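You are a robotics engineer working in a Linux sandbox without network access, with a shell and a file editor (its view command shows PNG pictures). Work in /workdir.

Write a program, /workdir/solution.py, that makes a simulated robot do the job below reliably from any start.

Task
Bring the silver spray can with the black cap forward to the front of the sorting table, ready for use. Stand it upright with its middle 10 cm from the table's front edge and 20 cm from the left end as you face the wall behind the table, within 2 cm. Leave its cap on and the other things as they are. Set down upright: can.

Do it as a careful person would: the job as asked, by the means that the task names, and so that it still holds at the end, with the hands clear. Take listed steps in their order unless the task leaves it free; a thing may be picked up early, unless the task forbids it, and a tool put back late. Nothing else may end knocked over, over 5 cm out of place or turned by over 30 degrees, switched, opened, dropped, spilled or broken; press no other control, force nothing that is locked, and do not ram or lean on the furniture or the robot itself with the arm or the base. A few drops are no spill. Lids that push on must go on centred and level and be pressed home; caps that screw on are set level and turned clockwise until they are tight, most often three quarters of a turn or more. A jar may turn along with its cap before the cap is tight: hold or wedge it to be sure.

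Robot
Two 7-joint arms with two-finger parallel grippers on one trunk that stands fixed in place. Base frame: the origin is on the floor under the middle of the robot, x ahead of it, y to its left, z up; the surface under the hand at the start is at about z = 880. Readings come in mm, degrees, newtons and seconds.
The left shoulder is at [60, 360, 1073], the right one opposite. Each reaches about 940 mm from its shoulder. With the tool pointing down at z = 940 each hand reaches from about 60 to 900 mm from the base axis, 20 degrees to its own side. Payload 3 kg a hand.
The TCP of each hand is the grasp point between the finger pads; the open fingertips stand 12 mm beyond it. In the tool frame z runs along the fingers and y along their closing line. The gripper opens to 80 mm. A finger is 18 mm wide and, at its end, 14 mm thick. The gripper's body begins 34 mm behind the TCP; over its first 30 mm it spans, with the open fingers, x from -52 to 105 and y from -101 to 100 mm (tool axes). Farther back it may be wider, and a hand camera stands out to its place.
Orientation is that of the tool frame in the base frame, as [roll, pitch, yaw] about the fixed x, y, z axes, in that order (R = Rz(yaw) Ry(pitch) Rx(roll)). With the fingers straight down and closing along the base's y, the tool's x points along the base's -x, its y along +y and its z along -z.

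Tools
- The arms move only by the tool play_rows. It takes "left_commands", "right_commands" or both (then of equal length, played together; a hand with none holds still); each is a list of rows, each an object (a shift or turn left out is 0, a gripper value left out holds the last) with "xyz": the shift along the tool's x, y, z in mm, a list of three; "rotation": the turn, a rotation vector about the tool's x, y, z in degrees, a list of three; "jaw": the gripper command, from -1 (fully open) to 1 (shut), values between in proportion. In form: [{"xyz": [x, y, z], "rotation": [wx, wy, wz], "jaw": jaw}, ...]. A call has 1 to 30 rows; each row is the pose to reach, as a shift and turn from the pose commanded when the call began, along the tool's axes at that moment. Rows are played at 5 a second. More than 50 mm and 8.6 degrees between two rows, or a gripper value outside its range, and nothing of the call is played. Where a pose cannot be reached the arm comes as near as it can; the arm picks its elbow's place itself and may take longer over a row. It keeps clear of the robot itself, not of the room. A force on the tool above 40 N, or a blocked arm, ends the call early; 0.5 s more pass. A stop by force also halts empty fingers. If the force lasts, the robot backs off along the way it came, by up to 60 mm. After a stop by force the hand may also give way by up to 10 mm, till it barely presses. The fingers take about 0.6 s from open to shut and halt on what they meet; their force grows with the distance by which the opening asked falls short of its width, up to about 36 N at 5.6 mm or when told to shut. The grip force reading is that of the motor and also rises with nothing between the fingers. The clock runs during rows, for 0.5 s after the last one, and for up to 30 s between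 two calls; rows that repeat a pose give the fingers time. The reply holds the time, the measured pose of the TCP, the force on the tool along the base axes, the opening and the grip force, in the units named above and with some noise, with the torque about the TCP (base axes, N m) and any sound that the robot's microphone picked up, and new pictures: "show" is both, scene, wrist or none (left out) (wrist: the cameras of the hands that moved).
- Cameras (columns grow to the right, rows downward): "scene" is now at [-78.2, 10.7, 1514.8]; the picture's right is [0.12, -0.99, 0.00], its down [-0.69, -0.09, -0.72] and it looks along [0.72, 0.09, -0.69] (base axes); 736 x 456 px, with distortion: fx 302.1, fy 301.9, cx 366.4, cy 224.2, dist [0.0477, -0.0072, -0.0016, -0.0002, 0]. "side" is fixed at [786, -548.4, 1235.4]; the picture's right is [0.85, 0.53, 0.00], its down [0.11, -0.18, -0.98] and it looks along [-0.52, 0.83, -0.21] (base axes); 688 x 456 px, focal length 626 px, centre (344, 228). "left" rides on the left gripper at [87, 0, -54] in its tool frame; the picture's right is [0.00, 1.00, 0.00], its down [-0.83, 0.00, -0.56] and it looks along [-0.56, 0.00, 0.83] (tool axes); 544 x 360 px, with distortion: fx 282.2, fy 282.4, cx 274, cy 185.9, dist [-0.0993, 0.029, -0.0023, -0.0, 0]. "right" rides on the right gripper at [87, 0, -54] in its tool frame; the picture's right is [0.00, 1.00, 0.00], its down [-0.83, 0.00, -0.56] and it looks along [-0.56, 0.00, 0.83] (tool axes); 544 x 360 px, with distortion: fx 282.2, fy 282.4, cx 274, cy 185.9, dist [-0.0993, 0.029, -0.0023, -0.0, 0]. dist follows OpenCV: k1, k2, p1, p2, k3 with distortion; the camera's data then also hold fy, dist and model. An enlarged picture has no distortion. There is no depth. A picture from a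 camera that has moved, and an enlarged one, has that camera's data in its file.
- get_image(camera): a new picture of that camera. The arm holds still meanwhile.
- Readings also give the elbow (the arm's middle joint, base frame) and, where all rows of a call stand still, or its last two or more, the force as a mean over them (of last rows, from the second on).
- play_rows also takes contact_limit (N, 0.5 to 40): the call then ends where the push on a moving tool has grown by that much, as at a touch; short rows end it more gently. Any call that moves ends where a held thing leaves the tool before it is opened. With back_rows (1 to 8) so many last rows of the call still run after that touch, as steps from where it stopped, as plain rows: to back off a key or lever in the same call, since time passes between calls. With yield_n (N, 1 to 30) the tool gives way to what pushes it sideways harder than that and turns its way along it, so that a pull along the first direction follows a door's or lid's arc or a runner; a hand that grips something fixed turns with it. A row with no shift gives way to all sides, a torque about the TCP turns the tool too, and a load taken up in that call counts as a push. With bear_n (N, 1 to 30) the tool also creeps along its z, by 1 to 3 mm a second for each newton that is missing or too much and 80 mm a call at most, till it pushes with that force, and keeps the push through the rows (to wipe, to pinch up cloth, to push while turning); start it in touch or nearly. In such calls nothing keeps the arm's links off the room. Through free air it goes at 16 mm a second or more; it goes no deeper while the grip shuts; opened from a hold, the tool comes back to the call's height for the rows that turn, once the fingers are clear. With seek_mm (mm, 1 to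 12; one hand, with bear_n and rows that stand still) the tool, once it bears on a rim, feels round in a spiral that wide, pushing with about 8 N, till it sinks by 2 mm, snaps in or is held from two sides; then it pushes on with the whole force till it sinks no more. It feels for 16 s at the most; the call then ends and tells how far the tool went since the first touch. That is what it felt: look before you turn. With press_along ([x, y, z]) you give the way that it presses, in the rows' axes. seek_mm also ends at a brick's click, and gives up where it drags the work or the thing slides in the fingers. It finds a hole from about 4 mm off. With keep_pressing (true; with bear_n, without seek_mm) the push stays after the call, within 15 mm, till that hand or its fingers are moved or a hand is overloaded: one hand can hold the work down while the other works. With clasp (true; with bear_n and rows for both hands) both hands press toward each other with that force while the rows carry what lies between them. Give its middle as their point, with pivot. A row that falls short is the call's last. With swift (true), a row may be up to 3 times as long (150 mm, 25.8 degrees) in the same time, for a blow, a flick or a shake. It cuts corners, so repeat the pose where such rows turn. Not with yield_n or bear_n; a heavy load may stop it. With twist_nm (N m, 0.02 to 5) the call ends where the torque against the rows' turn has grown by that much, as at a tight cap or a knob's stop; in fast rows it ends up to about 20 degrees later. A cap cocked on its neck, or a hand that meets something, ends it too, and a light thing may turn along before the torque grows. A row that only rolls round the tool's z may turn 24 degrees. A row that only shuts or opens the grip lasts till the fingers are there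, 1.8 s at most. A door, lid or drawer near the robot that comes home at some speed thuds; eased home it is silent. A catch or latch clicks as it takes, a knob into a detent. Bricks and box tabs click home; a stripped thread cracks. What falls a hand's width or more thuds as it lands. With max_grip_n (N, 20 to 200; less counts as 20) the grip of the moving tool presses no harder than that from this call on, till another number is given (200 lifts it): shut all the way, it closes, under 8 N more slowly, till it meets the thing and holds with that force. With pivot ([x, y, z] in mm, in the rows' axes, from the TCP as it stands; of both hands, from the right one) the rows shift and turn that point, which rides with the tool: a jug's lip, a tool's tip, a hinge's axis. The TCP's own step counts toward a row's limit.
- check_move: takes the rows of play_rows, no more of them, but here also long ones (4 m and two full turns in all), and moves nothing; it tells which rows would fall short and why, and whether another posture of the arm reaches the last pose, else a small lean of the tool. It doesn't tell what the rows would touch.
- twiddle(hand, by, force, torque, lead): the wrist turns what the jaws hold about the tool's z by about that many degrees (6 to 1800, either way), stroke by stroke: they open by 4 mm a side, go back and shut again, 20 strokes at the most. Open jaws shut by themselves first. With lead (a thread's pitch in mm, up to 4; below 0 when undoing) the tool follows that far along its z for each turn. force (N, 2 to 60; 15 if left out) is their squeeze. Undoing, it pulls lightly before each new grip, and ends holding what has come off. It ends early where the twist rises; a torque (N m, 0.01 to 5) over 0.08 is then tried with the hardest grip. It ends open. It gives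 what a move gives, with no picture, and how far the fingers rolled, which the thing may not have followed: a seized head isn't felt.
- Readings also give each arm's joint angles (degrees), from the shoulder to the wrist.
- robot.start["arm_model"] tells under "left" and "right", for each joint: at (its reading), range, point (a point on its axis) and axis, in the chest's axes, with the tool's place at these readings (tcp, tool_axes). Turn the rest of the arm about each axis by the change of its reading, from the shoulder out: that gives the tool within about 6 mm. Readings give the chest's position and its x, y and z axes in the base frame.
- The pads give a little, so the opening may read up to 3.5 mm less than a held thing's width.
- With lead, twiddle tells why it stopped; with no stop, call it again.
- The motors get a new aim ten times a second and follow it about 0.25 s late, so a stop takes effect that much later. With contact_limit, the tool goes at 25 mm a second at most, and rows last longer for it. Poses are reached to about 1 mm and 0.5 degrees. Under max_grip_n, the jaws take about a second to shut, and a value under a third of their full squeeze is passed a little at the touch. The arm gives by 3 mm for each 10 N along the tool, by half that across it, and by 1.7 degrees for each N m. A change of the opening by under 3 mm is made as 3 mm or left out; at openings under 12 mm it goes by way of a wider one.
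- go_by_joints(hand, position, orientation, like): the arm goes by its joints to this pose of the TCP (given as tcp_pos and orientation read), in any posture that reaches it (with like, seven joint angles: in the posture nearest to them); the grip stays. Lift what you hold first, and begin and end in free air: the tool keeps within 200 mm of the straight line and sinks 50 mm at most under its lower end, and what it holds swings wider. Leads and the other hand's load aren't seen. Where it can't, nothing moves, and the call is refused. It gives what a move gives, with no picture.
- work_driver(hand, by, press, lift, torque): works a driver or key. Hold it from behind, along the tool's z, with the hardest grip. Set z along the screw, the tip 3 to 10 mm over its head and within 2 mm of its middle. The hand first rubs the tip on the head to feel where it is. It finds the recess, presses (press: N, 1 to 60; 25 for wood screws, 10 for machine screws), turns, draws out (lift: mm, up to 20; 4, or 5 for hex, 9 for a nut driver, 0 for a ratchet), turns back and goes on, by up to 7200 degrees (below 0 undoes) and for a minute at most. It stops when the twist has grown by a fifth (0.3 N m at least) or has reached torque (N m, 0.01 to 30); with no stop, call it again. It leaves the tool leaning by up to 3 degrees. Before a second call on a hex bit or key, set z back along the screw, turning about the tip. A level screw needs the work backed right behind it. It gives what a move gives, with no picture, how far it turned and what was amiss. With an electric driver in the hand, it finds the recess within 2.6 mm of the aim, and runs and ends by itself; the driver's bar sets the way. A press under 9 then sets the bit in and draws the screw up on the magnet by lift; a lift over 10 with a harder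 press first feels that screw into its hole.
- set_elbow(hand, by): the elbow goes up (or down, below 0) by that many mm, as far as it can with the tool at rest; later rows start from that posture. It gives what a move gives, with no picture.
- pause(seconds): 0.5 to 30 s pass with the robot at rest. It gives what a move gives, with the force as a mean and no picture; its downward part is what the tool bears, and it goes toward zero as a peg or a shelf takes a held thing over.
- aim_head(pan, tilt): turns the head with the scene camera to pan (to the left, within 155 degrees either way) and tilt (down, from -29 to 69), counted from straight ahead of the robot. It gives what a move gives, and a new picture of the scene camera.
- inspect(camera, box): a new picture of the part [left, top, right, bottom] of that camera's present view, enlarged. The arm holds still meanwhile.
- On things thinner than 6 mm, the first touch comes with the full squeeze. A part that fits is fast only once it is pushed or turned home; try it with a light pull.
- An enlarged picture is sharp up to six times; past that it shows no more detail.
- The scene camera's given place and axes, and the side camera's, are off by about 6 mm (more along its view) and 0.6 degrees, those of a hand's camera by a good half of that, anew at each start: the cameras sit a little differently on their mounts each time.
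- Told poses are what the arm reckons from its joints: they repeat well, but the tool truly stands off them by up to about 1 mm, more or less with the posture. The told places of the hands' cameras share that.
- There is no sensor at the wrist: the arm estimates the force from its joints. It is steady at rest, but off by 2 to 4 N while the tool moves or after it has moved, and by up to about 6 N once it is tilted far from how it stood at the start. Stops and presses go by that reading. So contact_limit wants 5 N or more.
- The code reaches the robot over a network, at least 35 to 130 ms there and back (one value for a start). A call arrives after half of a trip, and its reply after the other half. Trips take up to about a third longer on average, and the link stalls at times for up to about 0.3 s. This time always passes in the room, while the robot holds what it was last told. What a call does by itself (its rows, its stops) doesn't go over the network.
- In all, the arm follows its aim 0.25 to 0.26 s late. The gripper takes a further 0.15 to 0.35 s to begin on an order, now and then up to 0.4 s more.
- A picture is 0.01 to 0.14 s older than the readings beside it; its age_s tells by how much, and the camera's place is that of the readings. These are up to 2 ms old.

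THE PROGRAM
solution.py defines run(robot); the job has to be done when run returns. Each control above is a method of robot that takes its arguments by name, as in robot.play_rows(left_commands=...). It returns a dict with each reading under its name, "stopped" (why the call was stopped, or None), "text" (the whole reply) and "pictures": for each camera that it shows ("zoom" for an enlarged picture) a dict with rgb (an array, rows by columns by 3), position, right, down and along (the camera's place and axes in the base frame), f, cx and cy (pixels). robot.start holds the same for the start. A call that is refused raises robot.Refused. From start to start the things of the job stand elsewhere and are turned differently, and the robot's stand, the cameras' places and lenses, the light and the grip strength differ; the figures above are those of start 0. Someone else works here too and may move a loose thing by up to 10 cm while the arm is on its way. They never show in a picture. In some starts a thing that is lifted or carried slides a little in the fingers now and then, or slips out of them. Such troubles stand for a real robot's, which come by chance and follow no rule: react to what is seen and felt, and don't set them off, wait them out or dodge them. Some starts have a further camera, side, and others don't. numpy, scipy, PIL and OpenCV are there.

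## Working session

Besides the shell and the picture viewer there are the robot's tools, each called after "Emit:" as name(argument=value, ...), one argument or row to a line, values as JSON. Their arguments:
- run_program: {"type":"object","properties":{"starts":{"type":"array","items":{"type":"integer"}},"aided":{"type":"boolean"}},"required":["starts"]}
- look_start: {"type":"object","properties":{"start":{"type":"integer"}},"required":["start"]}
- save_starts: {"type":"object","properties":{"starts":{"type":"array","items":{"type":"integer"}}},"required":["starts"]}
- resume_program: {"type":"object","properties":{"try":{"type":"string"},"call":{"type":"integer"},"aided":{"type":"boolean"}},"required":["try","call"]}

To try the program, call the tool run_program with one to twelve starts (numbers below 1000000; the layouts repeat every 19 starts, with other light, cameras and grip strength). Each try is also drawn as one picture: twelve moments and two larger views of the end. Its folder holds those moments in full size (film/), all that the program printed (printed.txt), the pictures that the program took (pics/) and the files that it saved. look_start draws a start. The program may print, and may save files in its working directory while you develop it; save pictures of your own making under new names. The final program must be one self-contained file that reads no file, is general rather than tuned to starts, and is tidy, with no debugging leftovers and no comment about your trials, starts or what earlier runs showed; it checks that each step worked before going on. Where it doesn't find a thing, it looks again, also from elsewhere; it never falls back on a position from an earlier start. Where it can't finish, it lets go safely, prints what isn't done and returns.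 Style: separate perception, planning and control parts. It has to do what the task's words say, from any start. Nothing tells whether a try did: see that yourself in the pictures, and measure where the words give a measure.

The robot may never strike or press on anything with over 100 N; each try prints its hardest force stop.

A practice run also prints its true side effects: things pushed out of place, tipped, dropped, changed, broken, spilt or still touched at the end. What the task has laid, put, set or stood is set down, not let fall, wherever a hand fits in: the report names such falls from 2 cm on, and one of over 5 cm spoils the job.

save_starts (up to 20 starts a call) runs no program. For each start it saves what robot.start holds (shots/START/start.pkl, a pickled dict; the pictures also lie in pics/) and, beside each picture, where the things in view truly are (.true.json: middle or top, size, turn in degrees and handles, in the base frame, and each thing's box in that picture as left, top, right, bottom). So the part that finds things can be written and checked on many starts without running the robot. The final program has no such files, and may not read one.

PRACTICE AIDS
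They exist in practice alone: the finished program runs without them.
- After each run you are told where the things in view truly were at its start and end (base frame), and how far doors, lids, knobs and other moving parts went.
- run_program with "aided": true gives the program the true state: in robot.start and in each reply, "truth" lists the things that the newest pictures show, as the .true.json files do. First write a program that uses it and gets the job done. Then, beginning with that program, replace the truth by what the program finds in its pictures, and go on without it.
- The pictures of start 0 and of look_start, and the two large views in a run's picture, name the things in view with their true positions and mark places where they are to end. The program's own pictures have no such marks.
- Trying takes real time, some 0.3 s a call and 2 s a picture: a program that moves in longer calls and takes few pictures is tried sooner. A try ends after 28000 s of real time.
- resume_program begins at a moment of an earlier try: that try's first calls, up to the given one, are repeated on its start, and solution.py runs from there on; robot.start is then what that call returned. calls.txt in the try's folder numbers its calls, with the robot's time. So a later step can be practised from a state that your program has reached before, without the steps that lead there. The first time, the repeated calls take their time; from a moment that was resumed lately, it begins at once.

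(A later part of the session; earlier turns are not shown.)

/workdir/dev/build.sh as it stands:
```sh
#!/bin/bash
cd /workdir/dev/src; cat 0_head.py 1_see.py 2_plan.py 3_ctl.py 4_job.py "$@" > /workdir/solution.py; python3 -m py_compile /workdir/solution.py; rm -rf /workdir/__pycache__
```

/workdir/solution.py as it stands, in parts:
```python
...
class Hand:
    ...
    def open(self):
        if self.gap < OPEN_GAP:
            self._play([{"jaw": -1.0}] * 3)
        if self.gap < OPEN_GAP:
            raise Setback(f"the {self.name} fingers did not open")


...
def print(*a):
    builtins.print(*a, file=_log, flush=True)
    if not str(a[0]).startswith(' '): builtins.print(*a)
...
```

```bash
cd /workdir/dev && ./build.sh && wc /workdir/solution.py && cat src/0_head.py src/1_see.py
```

```text
 1104  5668 48887 /workdir/solution.py
"""Stand the silver spray can 10 cm from the table's front edge and 20 cm from its left end.

The table's edges, the bins and the can are measured in pictures. One hand takes the can from
the side, by its body, so that nothing pulls on the cap. It carries the can low over the table,
sets it down by touch and withdraws; the result is measured, and corrected if need be.

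Lengths are in mm and in the base frame, unless something else is said.
"""
from contextlib import suppress
from dataclasses import dataclass, replace
from typing import NamedTuple

import cv2
import numpy as np
from scipy.spatial.transform import Rotation

UP = np.array([0.0, 0.0, 1.0])
TABLE_Z = 880.0
FROM_FRONT, FROM_LEFT, TOLERANCE = 100.0, 200.0, 20.0

CAN_RADIUS, CAP_RADIUS = 32.0, 22.0
SHOULDER_H, NECK_H, CAN_H = 150.0, 165.0, 200.0
BIN_H = 155.0


class Setback(Exception):
    """A step did not work out; the job goes on from a fresh look."""


# ------------------------------------------------------------------------------------------------
# Geometry. These helpers work alike on single items and on stacks of them.
# ------------------------------------------------------------------------------------------------

def norm(v):
    return np.linalg.norm(v, axis=-1)


def unit(v):
    return v / np.maximum(norm(v), 1e-9)[..., None]


def dot(a, b):
    return (a * b).sum(-1)


def turned(rot, v):
    return np.einsum("...ij,...j->...i", rot, v)


def inverse(rot):
    return np.swapaxes(rot, -1, -2)


def spin(axis, angle):
    """Rotation matrix about a unit axis, by an angle in radians."""
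    cross = np.cross(np.eye(3), axis)
    angle = np.asarray(angle, float)[..., None, None]
    return np.eye(3) + np.sin(angle) * cross + (1 - np.cos(angle)) * (cross @ cross)


def rotation_vector(rot):
    return Rotation.from_matrix(rot).as_rotvec()


def rotation_matrix(vector):
    return Rotation.from_rotvec(vector).as_matrix()


class Pose(NamedTuple):
    """The tool's place and axes."""
    pos: np.ndarray
    rot: np.ndarray

    def raised(self, height):
        return Pose(self.pos + height * UP, self.rot)

    def backed(self, distance):
        return Pose(self.pos - distance * self.rot[..., 2], self.rot)

    def toward(self, other, share):
        turn = rotation_vector(other.rot @ inverse(self.rot))
        return Pose(self.pos + share * (other.pos - self.pos),
                    rotation_matrix(share * turn) @ self.rot)

    def pick(self, index):
        return Pose(self.pos[index], self.rot[index])


class Can(NamedTuple):
    """The middle of the can's bottom, and the direction from there to its cap."""
    foot: np.ndarray
    axis: np.ndarray

    @property
    def tilt(self):
        return np.degrees(np.arccos(np.clip(self.axis[2], -1, 1)))

    def in_tool_frame(self, tool):
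        return Can(tool.rot.T @ (self.foot - tool.pos), tool.rot.T @ self.axis)

    def in_base_frame(self, tool):
        return Can(tool.pos + tool.rot @ self.foot, tool.rot @ self.axis)


@dataclass
class Table:
    """The table's own frame begins at its front left corner: x to the wall, y to the left."""
    corner: np.ndarray
    heading: float
    depth: float = np.inf
    bins_front: float = np.inf
    bins_left: float = -np.inf

    @property
    def rot(self):
        return spin(UP, self.heading)

    def local(self, points):
        return (points - self.corner) @ self.rot

    def point(self, x, y, z=0.0):
        return np.stack(np.broadcast_arrays(x, y, z), -1) @ self.rot.T + self.corner

    @property
    def goal(self):
        return self.point(FROM_FRONT, -FROM_LEFT)


# ------------------------------------------------------------------------------------------------
# Perception
# ------------------------------------------------------------------------------------------------

CAN_LIKENESS = 0.45   # the least score of a sighting, on a scale from 0 to 1
PAD_LIKENESS = 0.6

# The corners of an open finger's dark pad as its hand's camera sees them, in the tool frame.
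PAD_OUTLINE = np.array([(9, 40.7, 9.3), (9, 49.2, 9.3), (9, 49.2, -6.7), (9, 47.3, -6.7),
                        (-9, 48.8, -5.4), (-9, 41.8, -5.4)])
PAD_EDGES = ((0, 1), (1, 2), (3, 4), (4, 5))


class View:
    """A picture with its camera. Colour is held as log brightness, warmth and greenness."""

    def __init__(self, picture, shift=0.0):
        self.pos = np.asarray(picture["position"], float) + shift
        self.axes = np.array([picture["right"], picture["down"], picture["along"]], float)
        self.focal = np.array([picture["f"], picture.get("fy", picture["f"])], float)
        self.centre = np.array([picture["cx"], picture["cy"]], float)
        self.dist = np.asarray(picture.get("dist", np.zeros(5)), float)
        rgb = cv2.GaussianBlur(np.asarray(picture["rgb"], np.float32), (0, 0), 0.8)
        red, green, blue = np.moveaxis(np.log(rgb + 10), -1, 0)
        colour = np.dstack([(red + green + blue) / 3, red - blue, green - (red + blue) / 2])
        grey = (abs(colour[..., 1]) < 0.35) & (colour[..., 0] > np.percentile(colour[..., 0], 25))
        if grey.any():
            colour[..., 1:] -= np.median(colour[grey][:, 1:], 0)
        self.colour = colour

    def colour_at(self, points):
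        """The colour in which points appear; NaN for those outside the picture."""
        local = ((points - self.pos) @ self.axes.T).astype(np.float32)
        depth = np.maximum(local[..., 2], 1)
        x, y = local[..., 0] / depth, local[..., 1] / depth
        k1, k2, p1, p2, k3 = self.dist.tolist()
        r2 = np.minimum(x * x + y * y, 9)
        gain = 1 + r2 * (k1 + r2 * (k2 + r2 * k3))
        u = (x * gain + 2 * p1 * x * y + p2 * (r2 + 2 * x * x)) * self.focal[0] + self.centre[0]
        v = (y * gain + 2 * p2 * x * y + p1 * (r2 + 2 * y * y)) * self.focal[1] + self.centre[1]
        height, width = self.colour.shape[:2]
        inside = ((local[..., 2] > 1) & (r2 < 3.5)
                  & (u >= 0) & (u <= width - 1) & (v >= 0) & (v <= height - 1))
        u, v = (np.where(inside, w, 0).astype(np.float32) for w in (u, v))
        colour = cv2.remap(self.colour, u, v, cv2.INTER_LINEAR)
        colour[~inside] = np.nan
        return colour

    def step_across(self, points, tangents, slack):
        """Colour on one side of a line less that on the other, a pixel or slack mm from it."""
        rays = points - self.pos
        offset = np.maximum(slack, 1.2 * norm(rays) / self.focal[0])[..., None]
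        offset = offset * unit(np.cross(tangents, rays))
        return self.colour_at(points + offset) - self.colour_at(points - offset)


def is_wood(colour):
    return (colour[..., 1] > 0.3) & (colour[..., 2] > -0.08)


def is_bin(colour):
    return (colour[..., 1] < -0.4) | (colour[..., 2] < -0.3)


def ramp(value, zero, one):
    return np.clip((value - zero) / (one - zero), 0, 1)


def seen_mean(values, least):
    """Row means over what is in the picture; too few values count as padded with zeros."""
    return np.nansum(values, 1) / np.maximum(np.isfinite(values).sum(1), least)


def climb(score, start, spread, rounds=12, samples=240):
    """Maximise score(parameters, slack) by sampling ever more closely about the best found."""
    random = np.random.default_rng(0)
    best, cover = np.asarray(start, float), np.diag(np.square(spread, dtype=float))
    for slack in np.linspace(0.5, 0, rounds) * spread[0] * 0.75 ** np.arange(rounds):
        trials = random.multivariate_normal(best, cover, samples)
        trials[0] = best
        elite = trials[np.argsort(-score(trials, slack))[:samples // 10]]
        cover = 0.7 * (elite - best).T @ (elite - best) / len(elite) + 0.3 * cover
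        best = elite[:len(elite) // 3].mean(0)
    return best, score(best[None], 0.0)[0]


def mount_error(view, tool):
    """How far a hand's camera sits from its told place (tool axes), by the open fingers' pads."""
    shares = np.linspace(0.12, 0.88, 8)[:, None]
    points, tangents = [], []
    for side in (1, -1):
        corners = PAD_OUTLINE * (1, side, 1)
        for a, b in PAD_EDGES:
            points.append(corners[a] + shares * (corners[b] - corners[a]))
            tangents.append(np.tile(side * (corners[b] - corners[a]), (len(shares), 1)))
    points, tangents = np.concatenate(points), np.concatenate(tangents) @ tool.rot.T

    def score(errors, slack):
        places = (points - errors[:, None]) @ tool.rot.T + tool.pos
        rise = np.nan_to_num(view.step_across(places, tangents, slack)[..., 0])
        return np.tanh(np.maximum(rise, 0) / 0.3).mean(1)

    error, likeness = climb(score, np.zeros(3), (4, 3, 4), samples=500)
    return error, likeness


def rough_table(view):
    """The table's corner and heading from a wide view, or None."""
    x, y = np.meshgrid(np.arange(0, 1400, 4.0), np.arange(-1000, 800, 4.0))
    wood = is_wood(view.colour_at(np.dstack([x, y, np.full_like(x, TABLE_Z)]))).astype(np.uint8)
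    wood = cv2.morphologyEx(wood, cv2.MORPH_OPEN, np.ones((5, 5), np.uint8))
    count, labels, stats, _ = cv2.connectedComponentsWithStats(wood)
    if count < 2 or stats[1:, cv2.CC_STAT_AREA].max() < 5000:
        return None
    top = labels == 1 + stats[1:, cv2.CC_STAT_AREA].argmax()
    points = np.stack([x[top], y[top], np.full(top.sum(), TABLE_Z)], 1)

    def corner_at(heading):
        local = points @ spin(UP, heading)
        left = np.percentile(local[:, 1], 99.7)
        front = np.percentile(local[local[:, 1] > left - 50, 0], 1)
        on_edges = (abs(local[:, 0] - front - 8) < 8).sum() + 2 * (local[:, 1] > left - 12).sum()
        return on_edges, Table(spin(UP, heading) @ (front, left, TABLE_Z), heading)

    return max(map(corner_at, np.radians(np.arange(-30, 30.1, 1))), key=lambda pair: pair[0])[1]


def wood_edge(view, starts, outward, length):
    """Where the wood ends along scans that run outward from the starts: points on one line."""
    steps = np.arange(0, length, 0.5)
    colour = view.colour_at(starts[:, None] + steps[:, None] * outward)
    points = []
    for start, wood, seen in zip(starts, is_wood(colour), np.isfinite(colour[..., 0])):
        solid = np.flatnonzero(np.convolve(wood, np.ones(16), "full")[:len(wood)] >= 16)
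        if len(solid) and solid[-1] + 10 < len(steps) and seen[solid[-1] + 10]:
            points.append(start + steps[solid[-1]] * outward)
    if len(points) < 12:
        return None
    points = np.array(points)
    along, out = points @ np.cross(UP, outward), points @ outward
    rests = out - np.linspace(-0.15, 0.15, 121)[:, None] * along
    agree = (abs(rests[:, :, None] - rests[:, None, :]) < 2).reshape(-1, len(points))
    on_line = agree[agree.sum(1).argmax()]
    return points[on_line] if on_line.sum() >= 12 else None


def measure_corner(view, table):
    """The table's corner and heading from a view down onto the corner, or None."""
    ahead, leftward = table.rot.T[:2]
    stations = np.arange(50, 330, 6.0)
    front = wood_edge(view, table.point(120, -stations), -ahead, 200)
    left = wood_edge(view, table.point(stations, -90), leftward, 180)
    if front is None or left is None:
        return None
    spread = np.concatenate([left - left.mean(0), np.cross(front - front.mean(0), UP)])
    ahead = np.linalg.svd(spread, full_matrices=False)[2][0]
    ahead = ahead * np.sign(ahead[0])
    leftward = np.cross(UP, ahead)
    if max((front @ ahead).std(), (left @ leftward).std()) > 2.5:
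        return None
    corner = (front @ ahead).mean() * ahead + (left @ leftward).mean() * leftward + TABLE_Z * UP
    table = Table(corner, np.arctan2(ahead[1], ahead[0]))
    # From outside the corner, the table's wooden sides would pass for its top.
    x, y, _ = table.local(view.pos)
    return table if x > 15 and y < -15 else None


def measure_surroundings(view, table):
    """The table with its back edge and the extent of the bins filled in, or None."""
    back = wood_edge(view, table.point(350, -np.arange(15, 430, 6.0)), table.rot[:, 0], 600)
    if back is None:
        return None
    depth = table.local(back)[:, 0].mean()
    x, y = np.meshgrid(np.arange(20, depth, 2.0), np.arange(-800, -20, 2.0))
    colour = view.colour_at(table.point(x, y))
    vivid = cv2.morphologyEx(is_bin(colour).astype(np.uint8), cv2.MORPH_OPEN, np.ones((7, 7)))
    # Near its foot a bin mirrors the wood and looks almost grey.
    bins = cv2.dilate(vivid, np.ones((25, 25))) & (is_bin(colour) | (colour[..., 1] < 0.05))
    bins = cv2.morphologyEx(bins, cv2.MORPH_OPEN, np.ones((30, 30))) > 0
    if not bins.any():
        return replace(table, depth=depth)
    return replace(table, depth=depth, bins_front=x[bins].min() - 3, bins_left=y[bins].max() + 3)


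def can_likeness(view, feet, axes, slack):
    """How well the picture shows a black-capped silver can, for each of these placings."""
    feet, axes = feet[:, None], axes[:, None]
    sight = view.pos - feet
    rise = dot(sight, axes)
    radial = sight - rise[..., None] * axes
    facing, distance = unit(radial), norm(radial)
    sideways = np.cross(axes, facing)

    def surface(heights, radius, angles):
        outward = np.cos(angles)[..., None] * facing + np.sin(angles)[..., None] * sideways
        return feet + np.asarray(heights)[..., None] * axes + radius * outward, outward

    def contrast(points, tangents):
        step = norm(view.step_across(points, tangents, slack) * (1, 1.3, 1.3))
        return step / (step + 0.12)

    def flanks(heights, radius):
        graze = np.arccos(np.minimum(radius / distance, 1))
        return np.concatenate([contrast(surface(heights, radius, side * graze)[0], axes)
                               for side in (1, -1)], 1)

    def ring(height, radius, degrees):
        points, outward = surface(height, radius, np.radians(degrees))
        return contrast(points, np.cross(axes, outward))

    def patch(heights, radius):
        heights, degrees = (grid.ravel() for grid in np.meshgrid(heights, (-35, 0, 35)))
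        return view.colour_at(surface(heights, radius, np.radians(degrees))[0])

    arc = np.linspace(-55, 55, 7)
    from_above = np.where(rise > CAN_H, 180, 0)
    outline = np.concatenate([
        flanks(np.linspace(15, SHOULDER_H - 4, 9), CAN_RADIUS),
        flanks(np.linspace(NECK_H + 8, CAN_H - 4, 5), CAP_RADIUS),
        ring(NECK_H, CAP_RADIUS, arc), ring(CAN_H, CAP_RADIUS, arc + from_above),
        ring(SHOULDER_H, CAN_RADIUS, arc[1:-1]), ring(0.0, CAN_RADIUS, arc[1:-1])], 1)

    cap = patch((174, 183, 192), CAP_RADIUS)
    metal = np.concatenate([patch((155, 159), 27), patch((70, 100, 130), CAN_RADIUS)], 1)
    darker = seen_mean(metal[..., 0], 1)[:, None] - cap[..., 0]
    black = seen_mean(ramp(darker, 0.1, 0.45) * ramp(norm(cap[..., 1:]), 0.5, 0.3), 6)
    brighter = metal[..., 0] - seen_mean(cap[..., 0], 1)[:, None]
    silver = seen_mean(ramp(brighter, 0.05, 0.35) * ramp(norm(metal[..., 1:]), 0.5, 0.3), 6)
    return seen_mean(outline, 26) * black * silver


def fit_standing_can(view, foot, spread, free_height):
    """Refine the place of an upright can; gives the can and its score."""
    def score(feet, slack):
        return can_likeness(view, feet, np.broadcast_to(UP, feet.shape), slack)

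    foot, likeness = climb(score, foot, (spread, spread, 3.0 if free_height else 0.0))
    return Can(foot, UP), likeness


def find_standing_can(view, table):
    """Search the table for the upright can; gives the best sighting and its score."""
    x, y = np.meshgrid(np.arange(10, table.depth, 6.0), np.arange(-800, -10, 6.0))
    feet = table.point(x.ravel(), y.ravel())
    feet = feet[np.isfinite(view.colour_at(feet[:, None] + NECK_H * UP)[:, 0, 0])]
    if not len(feet):
        return None, 0.0
    scores = can_likeness(view, feet, np.broadcast_to(UP, feet.shape), 4.5)
    fits = []
    for _ in range(3):
        foot = feet[scores.argmax()]
        scores[norm(feet - foot) < 30] = 0
        fits.append(fit_standing_can(view, foot, 5.0, free_height=False))
    return max(fits, key=lambda fit: fit[1])


def fit_held_can(view, tool, guess):
    """The can between the fingers, which may have slid or swung there; gives it and its score."""
    grip_height = dot(tool.pos - guess.foot, guess.axis)
    pinch = guess.foot + grip_height * guess.axis
    sideways = tool.rot.T[1:]

    def placings(trials):
        slide, shift, lean = trials[:, :1], trials[:, 1:3], trials[:, 3:]
        axes = unit(guess.axis + np.radians(lean) @ sideways)
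        return pinch + shift @ sideways - (grip_height + slide) * axes, axes

    def score(trials, slack):
        between_pads = ramp(abs(trials[:, 1]), 8, 4) * ramp(abs(trials[:, 2]), 25, 12)
        return between_pads * can_likeness(view, *placings(trials), slack)

    fits = [climb(score, np.zeros(5), (3, 1, 2, 1, 2), rounds=14)]
    fits += [climb(score, (slide, 0, 0, 0, 0), (5, 1.5, 4, 4, 7), rounds=18)
             for slide in (10, 20, 30)]
    best, likeness = max(fits, key=lambda fit: fit[1])
    feet, axes = placings(best[None])
    return Can(feet[0], axes[0]), likeness
```

```bash
cd /workdir/dev && cat src/2_plan.py
```

```text
# ------------------------------------------------------------------------------------------------
# Planning
# ------------------------------------------------------------------------------------------------

GRIP_H = 110.0        # above the can's foot: on the body, and over its centre of mass
GRIP_AHEAD = 3.0      # the can's axis lies this far beyond the TCP, and so clear of the palm
STAND_OFF = 150.0     # the level approach begins this far from the grip
HOVER = 185.0         # this far above the grip the whole hand is higher than the can
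LIFT = 27.0           # enough to pass over flat things on the table
WITHDRAW = 90.0
LEFT_ROOM = 590.0     # the arms keep within these distances of the table's left end
RIGHT_ROOM = 1080.0
MAST, MAST_RADIUS = np.array([-150.0, 0.0]), 70.0
SHOULDER_RADIUS = 135.0
MIN_CLEARANCE = 6.0
FAR = 5000.0

# The hand as balls: x, y, z in the tool frame, and radius.
HAND_BALLS = np.array(
    [(0, y, z, 31) for y in (-71, -35, 0, 35, 71) for z in (-65, -90)]
    + [(x, y, -46, 12) for x in (-12, 12) for y in (-90, 90)]
    + [(0, side * y, z, r) for side in (-1, 1) for y, z, r in ((47, 3, 12), (53, -20, 15))]
    + [(88, 0, -56, 22), (52, 0, -72, 14), (-36, 0, -54, 22)], float)


def angle_about(axis, source, target):
    """The turn about an axis that takes one vector to another."""
    return np.arctan2(np.cross(source, target) @ axis,
                      dot(source, target) - (source @ axis) * (target @ axis))


def two_turns(outer, inner, source, target, branch):
    """The turns about two crossing axes that take source to target; NaN where none do."""
    cos, normal = outer @ inner, np.cross(outer, inner)
    a = (cos * (source @ inner) - target @ outer) / (cos * cos - 1)
    b = (cos * (target @ outer) - source @ inner) / (cos * cos - 1)
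    square = (dot(source, source) - a * a - b * b - 2 * a * b * cos) / (normal @ normal)
    c = branch * np.sqrt(np.where(square >= 0, square, np.nan))
    between = a[:, None] * outer + b[:, None] * inner + c[:, None] * normal
    return angle_about(outer, between, target), angle_about(inner, source, between)


class ArmModel:
    """Kinematics and bulk of one arm. Joint angles are in radians, one posture to a row."""

    def __init__(self, start, hand):
        model = start["arm_model"][hand]
        chest, origin = np.array(start["chest axes"]).T, np.array(start["chest position"])
        self.hand = hand
        self.side = 1 if hand == "left" else -1
        self.home = np.radians(model["at"])
        self.low, self.high = np.radians(model["range"]).T
        self.points = np.array(model["point"]) @ chest.T + origin
        self.axes = unit(np.array(model["axis"]) @ chest.T)
        self.tool = Pose(chest @ model["tcp"] + origin, chest @ np.array(model["tool_axes"]).T)
        self.balls, self.radii = self._bulk()

    def _bulk(self):
        """Balls that fill the links: their centres link by link, and all their radii."""
        shoulder, upper, elbow, wrist, flange = self.points[[1, 2, 3, 4, 6]]
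        ahead = self.tool.rot[:, 2]
        forearm = self.axes[4] * np.sign(self.axes[4] @ (wrist - elbow))
        inward = -self.side * self.axes[5]
        hub = flange + ahead * ((wrist - flange) @ ahead)
        links = {
            2: [((shoulder + upper) / 2, 68)] + [(elbow + t * self.axes[3], 62) for t in (-55, 55)],
            4: [(wrist - along * forearm + across * inward, radius) for along, across, radius in (
                (330, 0, 62), (275, 0, 62), (220, 0, 62), (170, 50, 50), (115, 80, 45),
                (60, 85, 48), (0, 80, 56))],
            5: [(wrist, 60), ((wrist + hub) / 2, 60), (hub, 56), (hub - 35 * ahead, 54)],
            6: [(hub + 55 * ahead, 50), (hub + 90 * ahead, 50)]
            + [(self.tool.pos + self.tool.rot @ ball[:3], ball[3]) for ball in HAND_BALLS]}
        centres = {link: np.array([c for c, _ in balls]) for link, balls in links.items()}
        return centres, np.array([r for balls in links.values() for _, r in balls], float)

    def _frames(self, joints):
        rot, shift, frames = np.eye(3), np.zeros(3), []
        for axis, point, angle in zip(self.axes, self.points, (joints - self.home).T):
            turn = spin(axis, angle)
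            shift = shift + turned(rot, point - turn @ point)
            rot = rot @ turn
            frames.append((rot, shift))
        return frames

    def pose(self, joints):
        rot, shift = self._frames(joints)[-1]
        return Pose(rot @ self.tool.pos + shift, rot @ self.tool.rot)

    def centres(self, joints):
        frames = self._frames(joints)
        return np.concatenate([balls @ inverse(frames[link][0]) + frames[link][1][:, None]
                               for link, balls in self.balls.items()], 1)

    def jacobian(self, joints):
        """Tool motion (metres, radians) for each joint's turn."""
        frames = self._frames(joints)
        tcp = frames[-1][0] @ self.tool.pos + frames[-1][1]
        columns = []
        for (rot, shift), axis, point in zip(frames, self.axes, self.points):
            lever = (tcp - rot @ point - shift) / 1000
            columns.append(np.concatenate([np.cross(rot @ axis, lever), rot @ axis], 1))
        return np.stack(columns, -1)

    def play(self, joints):
        """Degrees left to the nearest joint stop."""
        return np.degrees(np.minimum(joints - self.low, self.high - joints).min(-1))

    def follow(self, joints, target):
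        """Go to nearby poses with the least joint motion, as the arm does in rows.

        Gives the postures, by how much they miss, and the agility: the Jacobian's least gain."""
        def error():
            pose = self.pose(joints)
            return np.concatenate([(target.pos - pose.pos) / 1000,
                                   rotation_vector(target.rot @ inverse(pose.rot))], 1)

        def step(jacobian, wanted):
            square = jacobian @ inverse(jacobian) + 1e-5 * np.eye(6)
            weights = np.linalg.solve(square, wanted[..., None])[..., 0]
            return np.clip(turned(inverse(jacobian), weights), -0.4, 0.4)

        wanted = error()
        midway = self.jacobian(joints + step(self.jacobian(joints), wanted) / 2)
        joints = joints + step(midway, wanted)
        joints = joints + step(midway, error())
        agility = np.sqrt(abs(np.linalg.eigvalsh(midway @ inverse(midway))[:, 0]))
        return joints, 1000 * norm(error()[:, :3]), agility

    def postures(self, pose, spacing=8.0):
        """All postures that reach a pose, sampled along the last joint's range."""
        shoulder, elbow, wrist, flange = self.points[[0, 3, 4, 6]]
        axes = self.axes
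        turn7 = np.arange(self.low[6], self.high[6], np.radians(spacing)) - self.home[6]
        whole, undo7 = pose.rot @ self.tool.rot.T, spin(axes[6], -turn7)
        rot6 = whole @ undo7
        reach = (undo7 @ (wrist - flange) + flange - self.tool.pos) @ whole.T + pose.pos - shoulder
        fore, upper = wrist - elbow, shoulder - elbow
        r_fore, r_upper = norm(np.cross(fore, axes[3])), norm(np.cross(upper, axes[3]))
        cos = ((r_fore ** 2 + r_upper ** 2 + ((fore - upper) @ axes[3]) ** 2 - dot(reach, reach))
               / (2 * r_fore * r_upper))
        bend = np.arccos(np.where(abs(cos) <= 1, cos, np.nan))
        along, across = np.tile(axes[2], (len(turn7), 1)), np.tile(axes[1], (len(turn7), 1))
        found = []
        for turn4 in angle_about(axes[3], fore, upper) + np.array([bend, -bend]):
            rot4 = spin(axes[3], turn4)
            for wrist_branch in (1, -1):
                turn5, turn6 = two_turns(axes[4], axes[5], turned(inverse(rot6), -reach),
                                         inverse(rot4) @ upper - fore, wrist_branch)
                rot3 = rot6 @ inverse(rot4 @ spin(axes[4], turn5) @ spin(axes[5], turn6))
                for shoulder_branch in (1, -1):
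                    turn1, turn2 = two_turns(axes[0], axes[1], along, rot3 @ axes[2],
                                             shoulder_branch)
                    rest = inverse(spin(axes[0], turn1) @ spin(axes[1], turn2)) @ rot3
                    turn3 = angle_about(axes[2], across, rest @ axes[1])
                    found.append(np.stack([turn1, turn2, turn3, turn4, turn5, turn6, turn7], 1))
        joints = (np.concatenate(found) + self.home - self.low) % (2 * np.pi) + self.low
        return joints[self.play(joints) > 3]


def box_distance(points, low, high):
    outside = np.maximum(np.subtract(low, points), np.subtract(points, high))
    return norm(np.maximum(outside, 0)) + np.minimum(outside.max(-1), 0)


def upright_distance(table, points):
    """Distance from what rises beside the working space: the wall and the bins."""
    local = table.local(points)
    bins = box_distance(local, (table.bins_front, -FAR, -FAR), (FAR, table.bins_left, BIN_H))
    return np.minimum(bins, table.depth - local[..., 0])


def clearance(arm, joints, table, headroom=0.0):
    """The arm's least distance from the room and the robot; the table counts headroom higher."""
    centres = arm.centres(joints)
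    local = table.local(centres)
    distance = np.minimum.reduce([
        upright_distance(table, centres),
        box_distance(local, (0, -FAR, -FAR), (FAR, 0, headroom)),
        LEFT_ROOM - local[..., 1],
        RIGHT_ROOM + local[..., 1],
        norm(centres[..., :2] - MAST) - MAST_RADIUS,
        norm(centres[..., :2] - arm.points[0, :2] * (1, -1)) - SHOULDER_RADIUS,
        arm.side * centres[..., 1] + 360]) - arm.radii
    outer = slice(len(arm.balls[2]) + len(arm.balls[4]), None)
    from_base = centres[:, outer] - arm.points[0]
    from_base[..., 2] = np.maximum(from_base[..., 2], 0)
    own_base = norm(from_base) - arm.radii[outer] - SHOULDER_RADIUS
    return np.minimum(distance.min(-1), own_base.min(-1))


class Outlook(NamedTuple):
    """The worst that a motion meets: clearance (mm), joint play (degrees), and agility."""
    clearance: np.ndarray
    play: np.ndarray
    agility: np.ndarray

    def plus(self, other):
        return Outlook(*np.minimum(self, other))

    def pick(self, index):
        return Outlook(*(part[index] for part in self))

    @property
    def merit(self):
        merit = (np.minimum(self.clearance, 40) + np.minimum(self.play, 15)
                 + 200 * np.minimum(self.agility, 0.08))
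        return np.where((self.clearance > MIN_CLEARANCE) & (self.play > 1), merit, -np.inf)


def rehearse(arm, joints, poses, table, steps=6):
    """Follow straight lines through the poses; gives the last postures and the outlook."""
    outlook = Outlook(*np.full((3, len(joints)), np.inf))
    for source, target in zip(poses, poses[1:]):
        for share in np.arange(1, steps + 1) / steps:
            joints, miss, agility = arm.follow(joints, source.toward(target, share))
            play = np.where(miss < 2, arm.play(joints), 0)
            outlook = outlook.plus(Outlook(clearance(arm, joints, table), play, agility))
    return joints, outlook


def swing_clearance(arm, source, targets, table):
    """Clearance of joint-space moves that are to pass higher than the can, wherever it is."""
    return np.min([clearance(arm, source + share * (targets - source), table, CAN_H)
                   for share in np.linspace(0.1, 1, 10)], 0)


def level_axes(azimuth):
    """Tool axes with the fingers level, pointing this way (radians), and the camera on top."""
    return spin(UP, azimuth) @ np.array([[0.0, 0, 1], [0, -1, 0], [1, 0, 0]])


def downward_axes(table, lean=0.0):
    """Tool axes with the fingers down, leaning back toward the robot by so many degrees."""
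    return table.rot @ spin(np.array([0.0, 1, 0]), np.radians(lean)) @ np.diag([-1.0, 1, -1])


def grip_pose(foot, rot):
    return Pose(foot + GRIP_H * UP, rot).backed(GRIP_AHEAD)


def approach_poses(grip):
    """The way from above to the grip."""
    return [grip.backed(STAND_OFF).raised(HOVER), grip.backed(STAND_OFF), grip]


def carry_poses(grip, release):
    """The way from the grip to the release, and clear of the can again."""
    away = release.backed(WITHDRAW)
    lifted = grip.raised(LIFT)
    return [grip, lifted, lifted.toward(release.raised(LIFT), 0.5), release.raised(LIFT), release,
            away, away.raised(HOVER)]


def holding_pose(held, foot, rot):
    """The pose, with about these axes, at which a can held so (tool frame) is upright at foot."""
    rot = rotation_matrix(np.cross(rot @ held.axis, UP)) @ rot
    return Pose(foot - rot @ held.foot, rot)


def parking_pose(table, side):
    return Pose(np.array([420.0, side * 470.0, TABLE_Z + 400]), downward_axes(table))


def corner_view_poses(table):
    """Poses at which the hand's camera looks straight down from inside the table's corner."""
    return [Pose(table.point(*place), downward_axes(table, lean=34.0))
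            for place in ((120.0, -80.0, 310.0), (170.0, -140.0, 340.0), (130.0, -200.0, 380.0))]


def overview_poses(table):
    """Poses at which the hand's camera looks along the table toward the wall."""
    return [Pose(table.point(x, y, 390.0), downward_axes(table))
            for x, y in ((290.0, -220.0), (100.0, -220.0), (200.0, -80.0), (100.0, -400.0))]


def plan_swing(arm, now, pose, table):
    """The handiest posture that the arm can swing to, at a high pose or short of it; or None."""
    homeward = unit((arm.points[0] - pose.pos) * (1, 1, 0))
    for shortfall in np.arange(0.0, 200.0, 30.0):
        joints = arm.postures(Pose(pose.pos + shortfall * homeward, pose.rot), spacing=3.0)
        margin = swing_clearance(arm, now, joints, table)
        joints, margin = joints[margin > -10], margin[margin > -10]
        if len(joints):
            merit = (np.minimum(margin, 30) + np.minimum(arm.play(joints), 20)
                     - 5 * norm(joints - now) - 5 * norm(joints - arm.home))
            return joints[merit.argmax()]
    return None


def plan_withdrawal(arm, now, pose, table):
    """The way from a low pose back and up to where the hand is higher than the can."""
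    rise = TABLE_Z + GRIP_H + HOVER - pose.pos[2]
    ways = [[pose, pose.backed(back), pose.backed(back).raised(rise)]
            for back in (WITHDRAW, 60.0, STAND_OFF, 0.0)]
    return next((way for way in ways if passable(arm, now, way, table)), ways[0])[1:]


def passable(arm, now, poses, table):
    outlook = rehearse(arm, now[None], poses, table, steps=10)[1]
    return outlook.clearance[0] > MIN_CLEARANCE


class Plan(NamedTuple):
    merit: float
    hand: str
    hover_joints: np.ndarray
    grip_rot: np.ndarray


def plan_releases(arm, joints, grips, table, foot):
    """For each gripping posture, the best way to face at the release: its outlook and axes."""
    turns = np.radians([0, -15, 15, -30, 30, -50, 50, -70, 70])
    index = np.repeat(np.arange(len(joints)), len(turns))
    turns = np.tile(turns, len(joints))
    releases = grip_pose(foot, spin(UP, turns) @ grips.rot[index])
    _, outlook = rehearse(arm, joints[index], carry_poses(grips.pick(index), releases), table)
    merit = (outlook.merit - 2 * abs(turns)).reshape(len(joints), -1)
    best = merit.argmax(1) + merit.shape[1] * np.arange(len(joints))
    return outlook.pick(best), releases.rot[best]


def plan_grip(arm, now, table, foot):
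    """The best side grip for one arm that also gets the can to its place, or None."""
    azimuths = np.radians(np.arange(-120, 121, 5))
    found = [arm.postures(grip_pose(foot, level_axes(table.heading + a))) for a in azimuths]
    joints, azimuths = np.concatenate(found), np.repeat(azimuths, [len(f) for f in found])
    free = clearance(arm, joints, table) > MIN_CLEARANCE
    if not free.any():
        return None
    joints, azimuths = joints[free], azimuths[free]
    grips = grip_pose(foot, level_axes(table.heading + azimuths))

    hover, outlook = rehearse(arm, joints, approach_poses(grips)[::-1], table)
    swing = swing_clearance(arm, now, hover, table)
    outlook = outlook.plus(outlook._replace(
        clearance=np.minimum(clearance(arm, joints, table), 3 * swing)))
    effort = norm(hover - now) + 2 * abs(azimuths)
    best = np.argsort(effort - outlook.merit)[:120]
    hover, grips, outlook, effort = hover[best], grips.pick(best), outlook.pick(best), effort[best]

    joints, inward = rehearse(arm, hover, approach_poses(grips), table, steps=12)
    onward, _ = plan_releases(arm, joints, grips, table, table.goal)
    merit = outlook.plus(inward).plus(onward).merit - effort
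    k = merit.argmax()
    return Plan(merit[k], arm.hand, hover[k], grips.rot[k]) if np.isfinite(merit[k]) else None
```

```bash
cd /workdir/dev && cat src/3_ctl.py src/4_job.py
```

```text
# ------------------------------------------------------------------------------------------------
# Control
# ------------------------------------------------------------------------------------------------

FAST, BRISK, CAREFUL, GENTLE, SLOW, CREEP = 35.0, 25.0, 15.0, 9.0, 6.0, 3.5   # mm from row to row
MAX_ROWS = 30
OPEN_GAP, SHUT_GAP = 76.0, 10.0
TOUCH_FORCE = 6.0


def roll_pitch_yaw(rot):
    """In degrees; exact also where the pitch is a right angle, as it is with level fingers."""
    yaw = np.arctan2(rot[1, 0], rot[0, 0])
    rest = spin(UP, -yaw) @ rot
    return np.degrees([np.arctan2(-rest[1, 2], rest[1, 1]),
                       np.arctan2(-rest[2, 0], rest[0, 0]), yaw]).tolist()


def line_rows(source, target, step):
    """Rows along a straight line, with a soft start and end."""
    shift = source.rot.T @ (target.pos - source.pos)
    turn = np.degrees(rotation_vector(source.rot.T @ target.rot))
    count = int(np.ceil(1.3 * max(norm(shift), 5.5 * norm(turn), 1) / step))
    times = np.arange(1, count + 1) / count
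    shares = (times + (1 - np.cos(np.pi * times)) / 2) / 2
    return [{"xyz": (s * shift).tolist(), "rotation": (s * turn).tolist()} for s in shares]


class Link:
    """The robot with its latest readings."""

    def __init__(self, robot):
        self.robot = robot
        self.readings = dict(robot.start)

    def call(self, control, **arguments):
        try:
            reply = getattr(self.robot, control)(**arguments)
        except self.robot.Refused as refusal:
            raise Setback(f"the robot refused {control}: {refusal}") from None
        self.readings.update(reply)
        return reply

    def scene_views(self):
        """Pictures from the head: as it stands, then turned this way and that."""
        yield View(self.call("get_image", camera="scene")["pictures"]["scene"])
        for pan in (20.0, -20.0, 0.0):
            yield View(self.call("aim_head", pan=pan, tilt=45.0)["pictures"]["scene"])


class Hand:
    """One arm with its gripper and camera."""

    def __init__(self, link, name):
        self.link, self.name = link, name
        self.model = ArmModel(link.robot.start, name)
        self.mount, self.mount_likeness = np.zeros(3), PAD_LIKENESS
        self._calibrate(link.robot.start["pictures"].get(name))

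    def _reading(self, name):
        return np.array(self.link.readings[f"{self.name}_{name}"], float)

    @property
    def pose(self):
        rot = Rotation.from_euler("xyz", self._reading("orientation"), degrees=True).as_matrix()
        return Pose(self._reading("tcp_pos"), rot)

    @property
    def joints(self):
        return np.radians(self._reading("joint angles"))

    @property
    def gap(self):
        return float(self._reading("finger_gap"))

    @property
    def holds_can(self):
        return abs(self.gap - (2 * CAN_RADIUS - 1.5)) < 4

    @property
    def is_empty(self):
        return not SHUT_GAP < self.gap < OPEN_GAP

    def _play(self, rows, **options):
        """Play rows; gives the reason for a stop, or None."""
        commands = {f"{self.name}_commands": rows[:MAX_ROWS]}
        return self.link.call("play_rows", **commands, **options)["stopped"]

    def _calibrate(self, picture):
        """Keep the camera's place from the picture that shows the open fingers best."""
        if picture is not None and self.gap > 78 and self.mount_likeness < 0.95:
            error, likeness = mount_error(View(picture), self.pose)
            if likeness > self.mount_likeness:
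                self.mount, self.mount_likeness = error, likeness

    def look(self):
        picture = self.link.call("get_image", camera=self.name)["pictures"][self.name]
        self._calibrate(picture)
        return View(picture, self.pose.rot @ self.mount)

    def glide(self, target, step, within=4.0):
        """Go straight to a pose; a stop on the way or a shortfall is a setback."""
        source = self.pose
        legs = 1 + len(line_rows(source, target, step)) // (MAX_ROWS - 2)
        for leg in range(1, legs + 1):
            stopped = self._play(line_rows(self.pose, source.toward(target, leg / legs), step))
            if stopped:
                raise Setback(stopped)
        if norm(self.pose.pos - target.pos) > within:
            raise Setback(f"the {self.name} hand fell short of its aim")

    def press_to(self, target):
        """Creep toward a pose; tells whether a touch ended the move."""
        return bool(self._play(line_rows(self.pose, target, CREEP), contact_limit=TOUCH_FORCE))

    def swing(self, joints):
        """Go by the joints, in hops short enough to keep to the line that was checked."""
        source = self.joints
        hops = int(np.ceil(abs(joints - source).max() / np.radians(50)))
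        for hop in range(1, hops + 1):
            posture = source + (joints - source) * hop / hops
            pose = self.model.pose(posture[None]).pick(0)
            stopped = self.link.call(
                "go_by_joints", hand=self.name, position=pose.pos.tolist(),
                orientation=roll_pitch_yaw(pose.rot), like=np.degrees(posture).tolist())["stopped"]
            if stopped:
                raise Setback(stopped)

    def shut(self):
        self._play([{"jaw": 1.0}] * 3)

    def open(self):
        if self.gap < OPEN_GAP:
            self._play([{"jaw": -1.0}] * 3)
        if self.gap < OPEN_GAP:
            raise Setback(f"the {self.name} fingers did not open")


# ------------------------------------------------------------------------------------------------
# The job
# ------------------------------------------------------------------------------------------------

ATTEMPTS = 20
GOOD_ENOUGH = 0.4 * TOLERANCE   # the rest is left for errors of measurement
APPROACH_STOPS = (110.0, 75.0, 45.0, 20.0, 0.0)
CARRY_LEG = 40.0
MAX_SLIDE, MAX_TILT = 10.0, 5.0


def first_found(findings, complaint):
    found = next(filter(None, findings), None)
    if found is None:
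        raise Setback(complaint)
    return found


class Job:
    def __init__(self, robot):
        self.link = Link(robot)
        self.hands = {name: Hand(self.link, name) for name in ("left", "right")}
        self.scout = self.hands["left"]
        self.worker = None       # the hand that is at the can
        self.table = None
        self.held = None         # the can in the worker's tool frame
        self.surface = TABLE_Z   # the height at which the can stood when it was taken

    def run(self):
        for _ in range(ATTEMPTS):
            try:
                self.let_go()
                self.table = self.table or self.survey()
                can, measured = self.locate_can()
                miss = norm(can.foot - self.table.goal)
                if measured and miss < GOOD_ENOUGH:
                    with suppress(Setback):
                        self.park(self.worker or self.scout, self.table)
                    print(f"Done: the can stands {miss:.0f} mm from its place, with its cap on.")
                    return
                self.take(can)
                self.carry()
            except Setback as setback:
                print(f"Setback: {setback}.")
        try:
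            self.let_go()
        except Setback as setback:
            print(f"The hand could not be taken clear of the can: {setback}.")
        print("Not done: the can was not seen standing upright at its place.")

    # Looking ------------------------------------------------------------------------------------

    def scout_views(self, poses, table):
        """Pictures from the scout's camera at one pose after the other."""
        self.park(self.hands["right"], table)
        self.worker = None
        for pose in poses:
            self.go_high(self.scout, pose, table)
            yield self.scout.look()

    def survey(self):
        """Find the table with the head, then measure it from close by with a hand's camera."""
        rough = first_found(map(rough_table, self.link.scene_views()), "the table is not in sight")
        views = self.scout_views(corner_view_poses(rough), rough)
        table = first_found((measure_corner(view, rough) for view in views),
                            "the table's corner could not be measured")
        views = self.scout_views(overview_poses(table), table)
        return first_found((measure_surroundings(view, table) for view in views),
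                           "the table's back edge could not be measured")

    def can_views(self):
        """Ever more views of the table, each with whether it is near enough to measure by."""
        yield (self.worker or self.scout).look(), True
        yield next(self.link.scene_views()), False
        for view in self.scout_views(overview_poses(self.table), self.table):
            yield view, True
        self.park(self.scout, self.table)
        for view in self.link.scene_views():
            yield view, False

    def locate_can(self):
        for view, near in self.can_views():
            can, likeness = find_standing_can(view, self.table)
            if likeness > CAN_LIKENESS:
                return can, near
        raise Setback("no standing can is in sight")

    def sight_can(self, expected, leeway):
        """Measure the can anew with the worker's camera; it has to be about as expected."""
        can, likeness = fit_standing_can(self.worker.look(), expected.foot, leeway / 2.5,
                                         free_height=True)
        if likeness < CAN_LIKENESS or norm((can.foot - expected.foot)[:2]) > leeway:
            raise Setback("the can is not where it was seen before")
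        return can

    def check_hold(self):
        """Note how the can sits in the fingers now; it must not have slid or swung there."""
        hand = self.worker
        if not hand.holds_can:
            raise Setback("the can is not in the fingers")
        view, tool = hand.look(), hand.pose
        can, likeness = fit_held_can(view, tool, self.held.in_base_frame(tool))
        if likeness < CAN_LIKENESS:
            raise Setback("the can is not seen in the fingers")
        self.held = can.in_tool_frame(tool)
        if dot(tool.pos - can.foot, can.axis) > GRIP_H + MAX_SLIDE or can.tilt > MAX_TILT:
            raise Setback("the can has slid in the fingers")

    # Moving the empty hands ---------------------------------------------------------------------

    def go_high(self, hand, pose, table):
        """Go to a pose that is higher than the can, on a way that is so, too."""
        rise = TABLE_Z + GRIP_H + HOVER - hand.pose.pos[2]
        if rise > 10:
            hand.glide(hand.pose.raised(rise), FAST, within=30)
        joints = plan_swing(hand.model, hand.joints, pose, table)
        if joints is None:
            raise Setback(f"the {hand.name} arm has no clear way")
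        if abs(joints - hand.joints).max() > np.radians(5):
            hand.swing(joints)

    def park(self, hand, table):
        self.go_high(hand, parking_pose(table, hand.model.side), table)

    # Handling the can ---------------------------------------------------------------------------

    def choose_grip(self, can):
        """The better of the two arms' plans; the arm that is at work has a small lead."""
        plans = [plan_grip(hand.model, hand.joints, self.table, can.foot)
                 for hand in self.hands.values()]
        if not any(plans):
            raise Setback("no hand can reach the can's side")
        at_work = (self.worker or self.scout).name
        return max(filter(None, plans), key=lambda plan: plan.merit + 3 * (plan.hand == at_work))

    def take(self, can):
        """Come up to the can from the side, looking again at each step, and grip its body."""
        plan = self.choose_grip(can)
        for hand in self.hands.values():
            if hand.name != plan.hand:
                self.park(hand, self.table)
        hand = self.worker = self.hands[plan.hand]
        hand.swing(plan.hover_joints)

        can = self.sight_can(can, leeway=15.0)
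        _, stand_off, grip = approach_poses(grip_pose(can.foot, plan.grip_rot))
        if not passable(hand.model, hand.joints, [hand.pose, stand_off, grip], self.table):
            raise Setback("the way to the can is not clear")
        hand.glide(stand_off, BRISK)
        for distance in APPROACH_STOPS:
            can = self.sight_can(can, leeway=10.0 if distance > 30 else 5.0)
            hand.glide(grip_pose(can.foot, plan.grip_rot).backed(distance), CAREFUL, within=3)
        can = self.sight_can(can, leeway=5.0)
        self.surface, self.held = can.foot[2], can.in_tool_frame(hand.pose)
        hand.shut()
        self.check_hold()

    def carry(self):
        """Bring the can just over its place, low and upright, checking the hold after each leg."""
        hand = self.worker
        grip = hand.pose
        target = np.append(self.table.goal[:2], self.surface)
        outlook, rots = plan_releases(hand.model, hand.joints[None], grip.pick(None), self.table,
                                      target)
        if outlook.clearance[0] < MIN_CLEARANCE:
            raise Setback("the way to the can's place is not clear")
        first, last = Pose(self.held.in_base_frame(grip).foot, grip.rot), Pose(target, rots[0])
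        turn = norm(rotation_vector(last.rot @ first.rot.T))
        legs = 1 + int(max(norm(last.pos - first.pos), 200 * turn) / CARRY_LEG)
        stages = [first.toward(last, leg / legs).raised(LIFT) for leg in range(legs + 1)]
        for stage in stages + [last.raised(10.0)]:
            hand.glide(holding_pose(self.held, *stage), GENTLE)
            self.check_hold()
        hand.glide(holding_pose(self.held, *last.raised(6.0)), SLOW)

    def set_down(self):
        """Lower the held can, right where it is, till the table bears it."""
        hand = self.worker
        can = self.held.in_base_frame(hand.pose)
        upright = holding_pose(self.held, np.append(can.foot[:2], self.surface + 6), hand.pose.rot)
        if can.tilt > MAX_TILT and passable(hand.model, hand.joints, [hand.pose, upright],
                                            self.table):
            with suppress(Setback):
                hand.glide(upright, SLOW)
        for _ in range(3):
            touched = hand.press_to(hand.pose.raised(-max(self.foot_height(), 0) - 5))
            if hand.is_empty or (touched and self.foot_height() < 3):
                return

    def foot_height(self):
        return self.held.in_base_frame(self.worker.pose).foot[2] - self.surface

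    def let_go(self):
        """Set down what the worker holds, and take the hand back and up."""
        hand = self.worker
        if hand is None:
            return
        if self.held is not None and not hand.is_empty:
            self.set_down()
        self.held = None
        # Fingers that have shut on nothing open only once they are clear of the can.
        if not hand.is_empty:
            hand.open()
        if hand.pose.pos[2] < TABLE_Z + GRIP_H + HOVER - 20:
            back, up = plan_withdrawal(hand.model, hand.joints, hand.pose, self.table)
            hand.glide(back, CAREFUL, within=20)
            hand.glide(up, FAST, within=20)
        hand.open()


def run(robot):
    Job(robot).run()
```

```bash
cd /workdir && python3 - <<'E'
import ast,re
s=open('solution.py').read()
t=ast.parse(s)
names=set()
for n in ast.walk(t):
    if isinstance(n,(ast.FunctionDef,ast.ClassDef)): names.add(n.name)
for n in t.body:
    if isinstance(n,ast.Assign):
        for x in ast.walk(n.targets[0]):
            if isinstance(x,ast.Name): names.add(x.id)
    if isinstance(n,(ast.Import,ast.ImportFrom)):
        for a in n.names: names.add(a.asname or a.name)
for nm in sorted(names):
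    c=len(re.findall(r'\b'+re.escape(nm)+r'\b',s))
    if c<2: print('unused',nm)
print('max len',max(map(len,s.splitlines())))
for w in ('open(','truth','debug','log(','imwrite','pickle','trial','start0'):
    print(w,[i+1 for i,l in enumerate(s.splitlines()) if w in l])
L=s.splitlines()
for i,l in enumerate(L):
    if l.startswith('# -----') and not L[i-1].startswith('#'): print(i+1,repr(L[i-3][-20:]),repr(L[i-2]),repr(L[i-1]))
print(repr(s[-60:]))
E
python3 -m pyflakes solution.py 2>&1 | head; python3 -m pycodestyle --max-line-length=100 solution.py 2>&1 | head; ls
```

```text
max len 100
open( [886, 1095, 1100]
truth []
debug []
log( [152]
imwrite []
pickle []
trial [207, 208, 209, 391, 392, 396, 397, 398]
start0 []
30 'rom a fresh look."""' '' ''
129 'M_FRONT, -FROM_LEFT)' '' ''
408 ', axes[0]), likeness' '' ''
755 '(merit[k]) else None' '' ''
893 'ngers did not open")' '' ''
'\n        hand.open()\n\n\ndef run(robot):\n    Job(robot).run()\n'
python3.13: No module named pyflakes
python3.13: No module named pycodestyle
dev
pics
runs
shots
solution.py
start0
```

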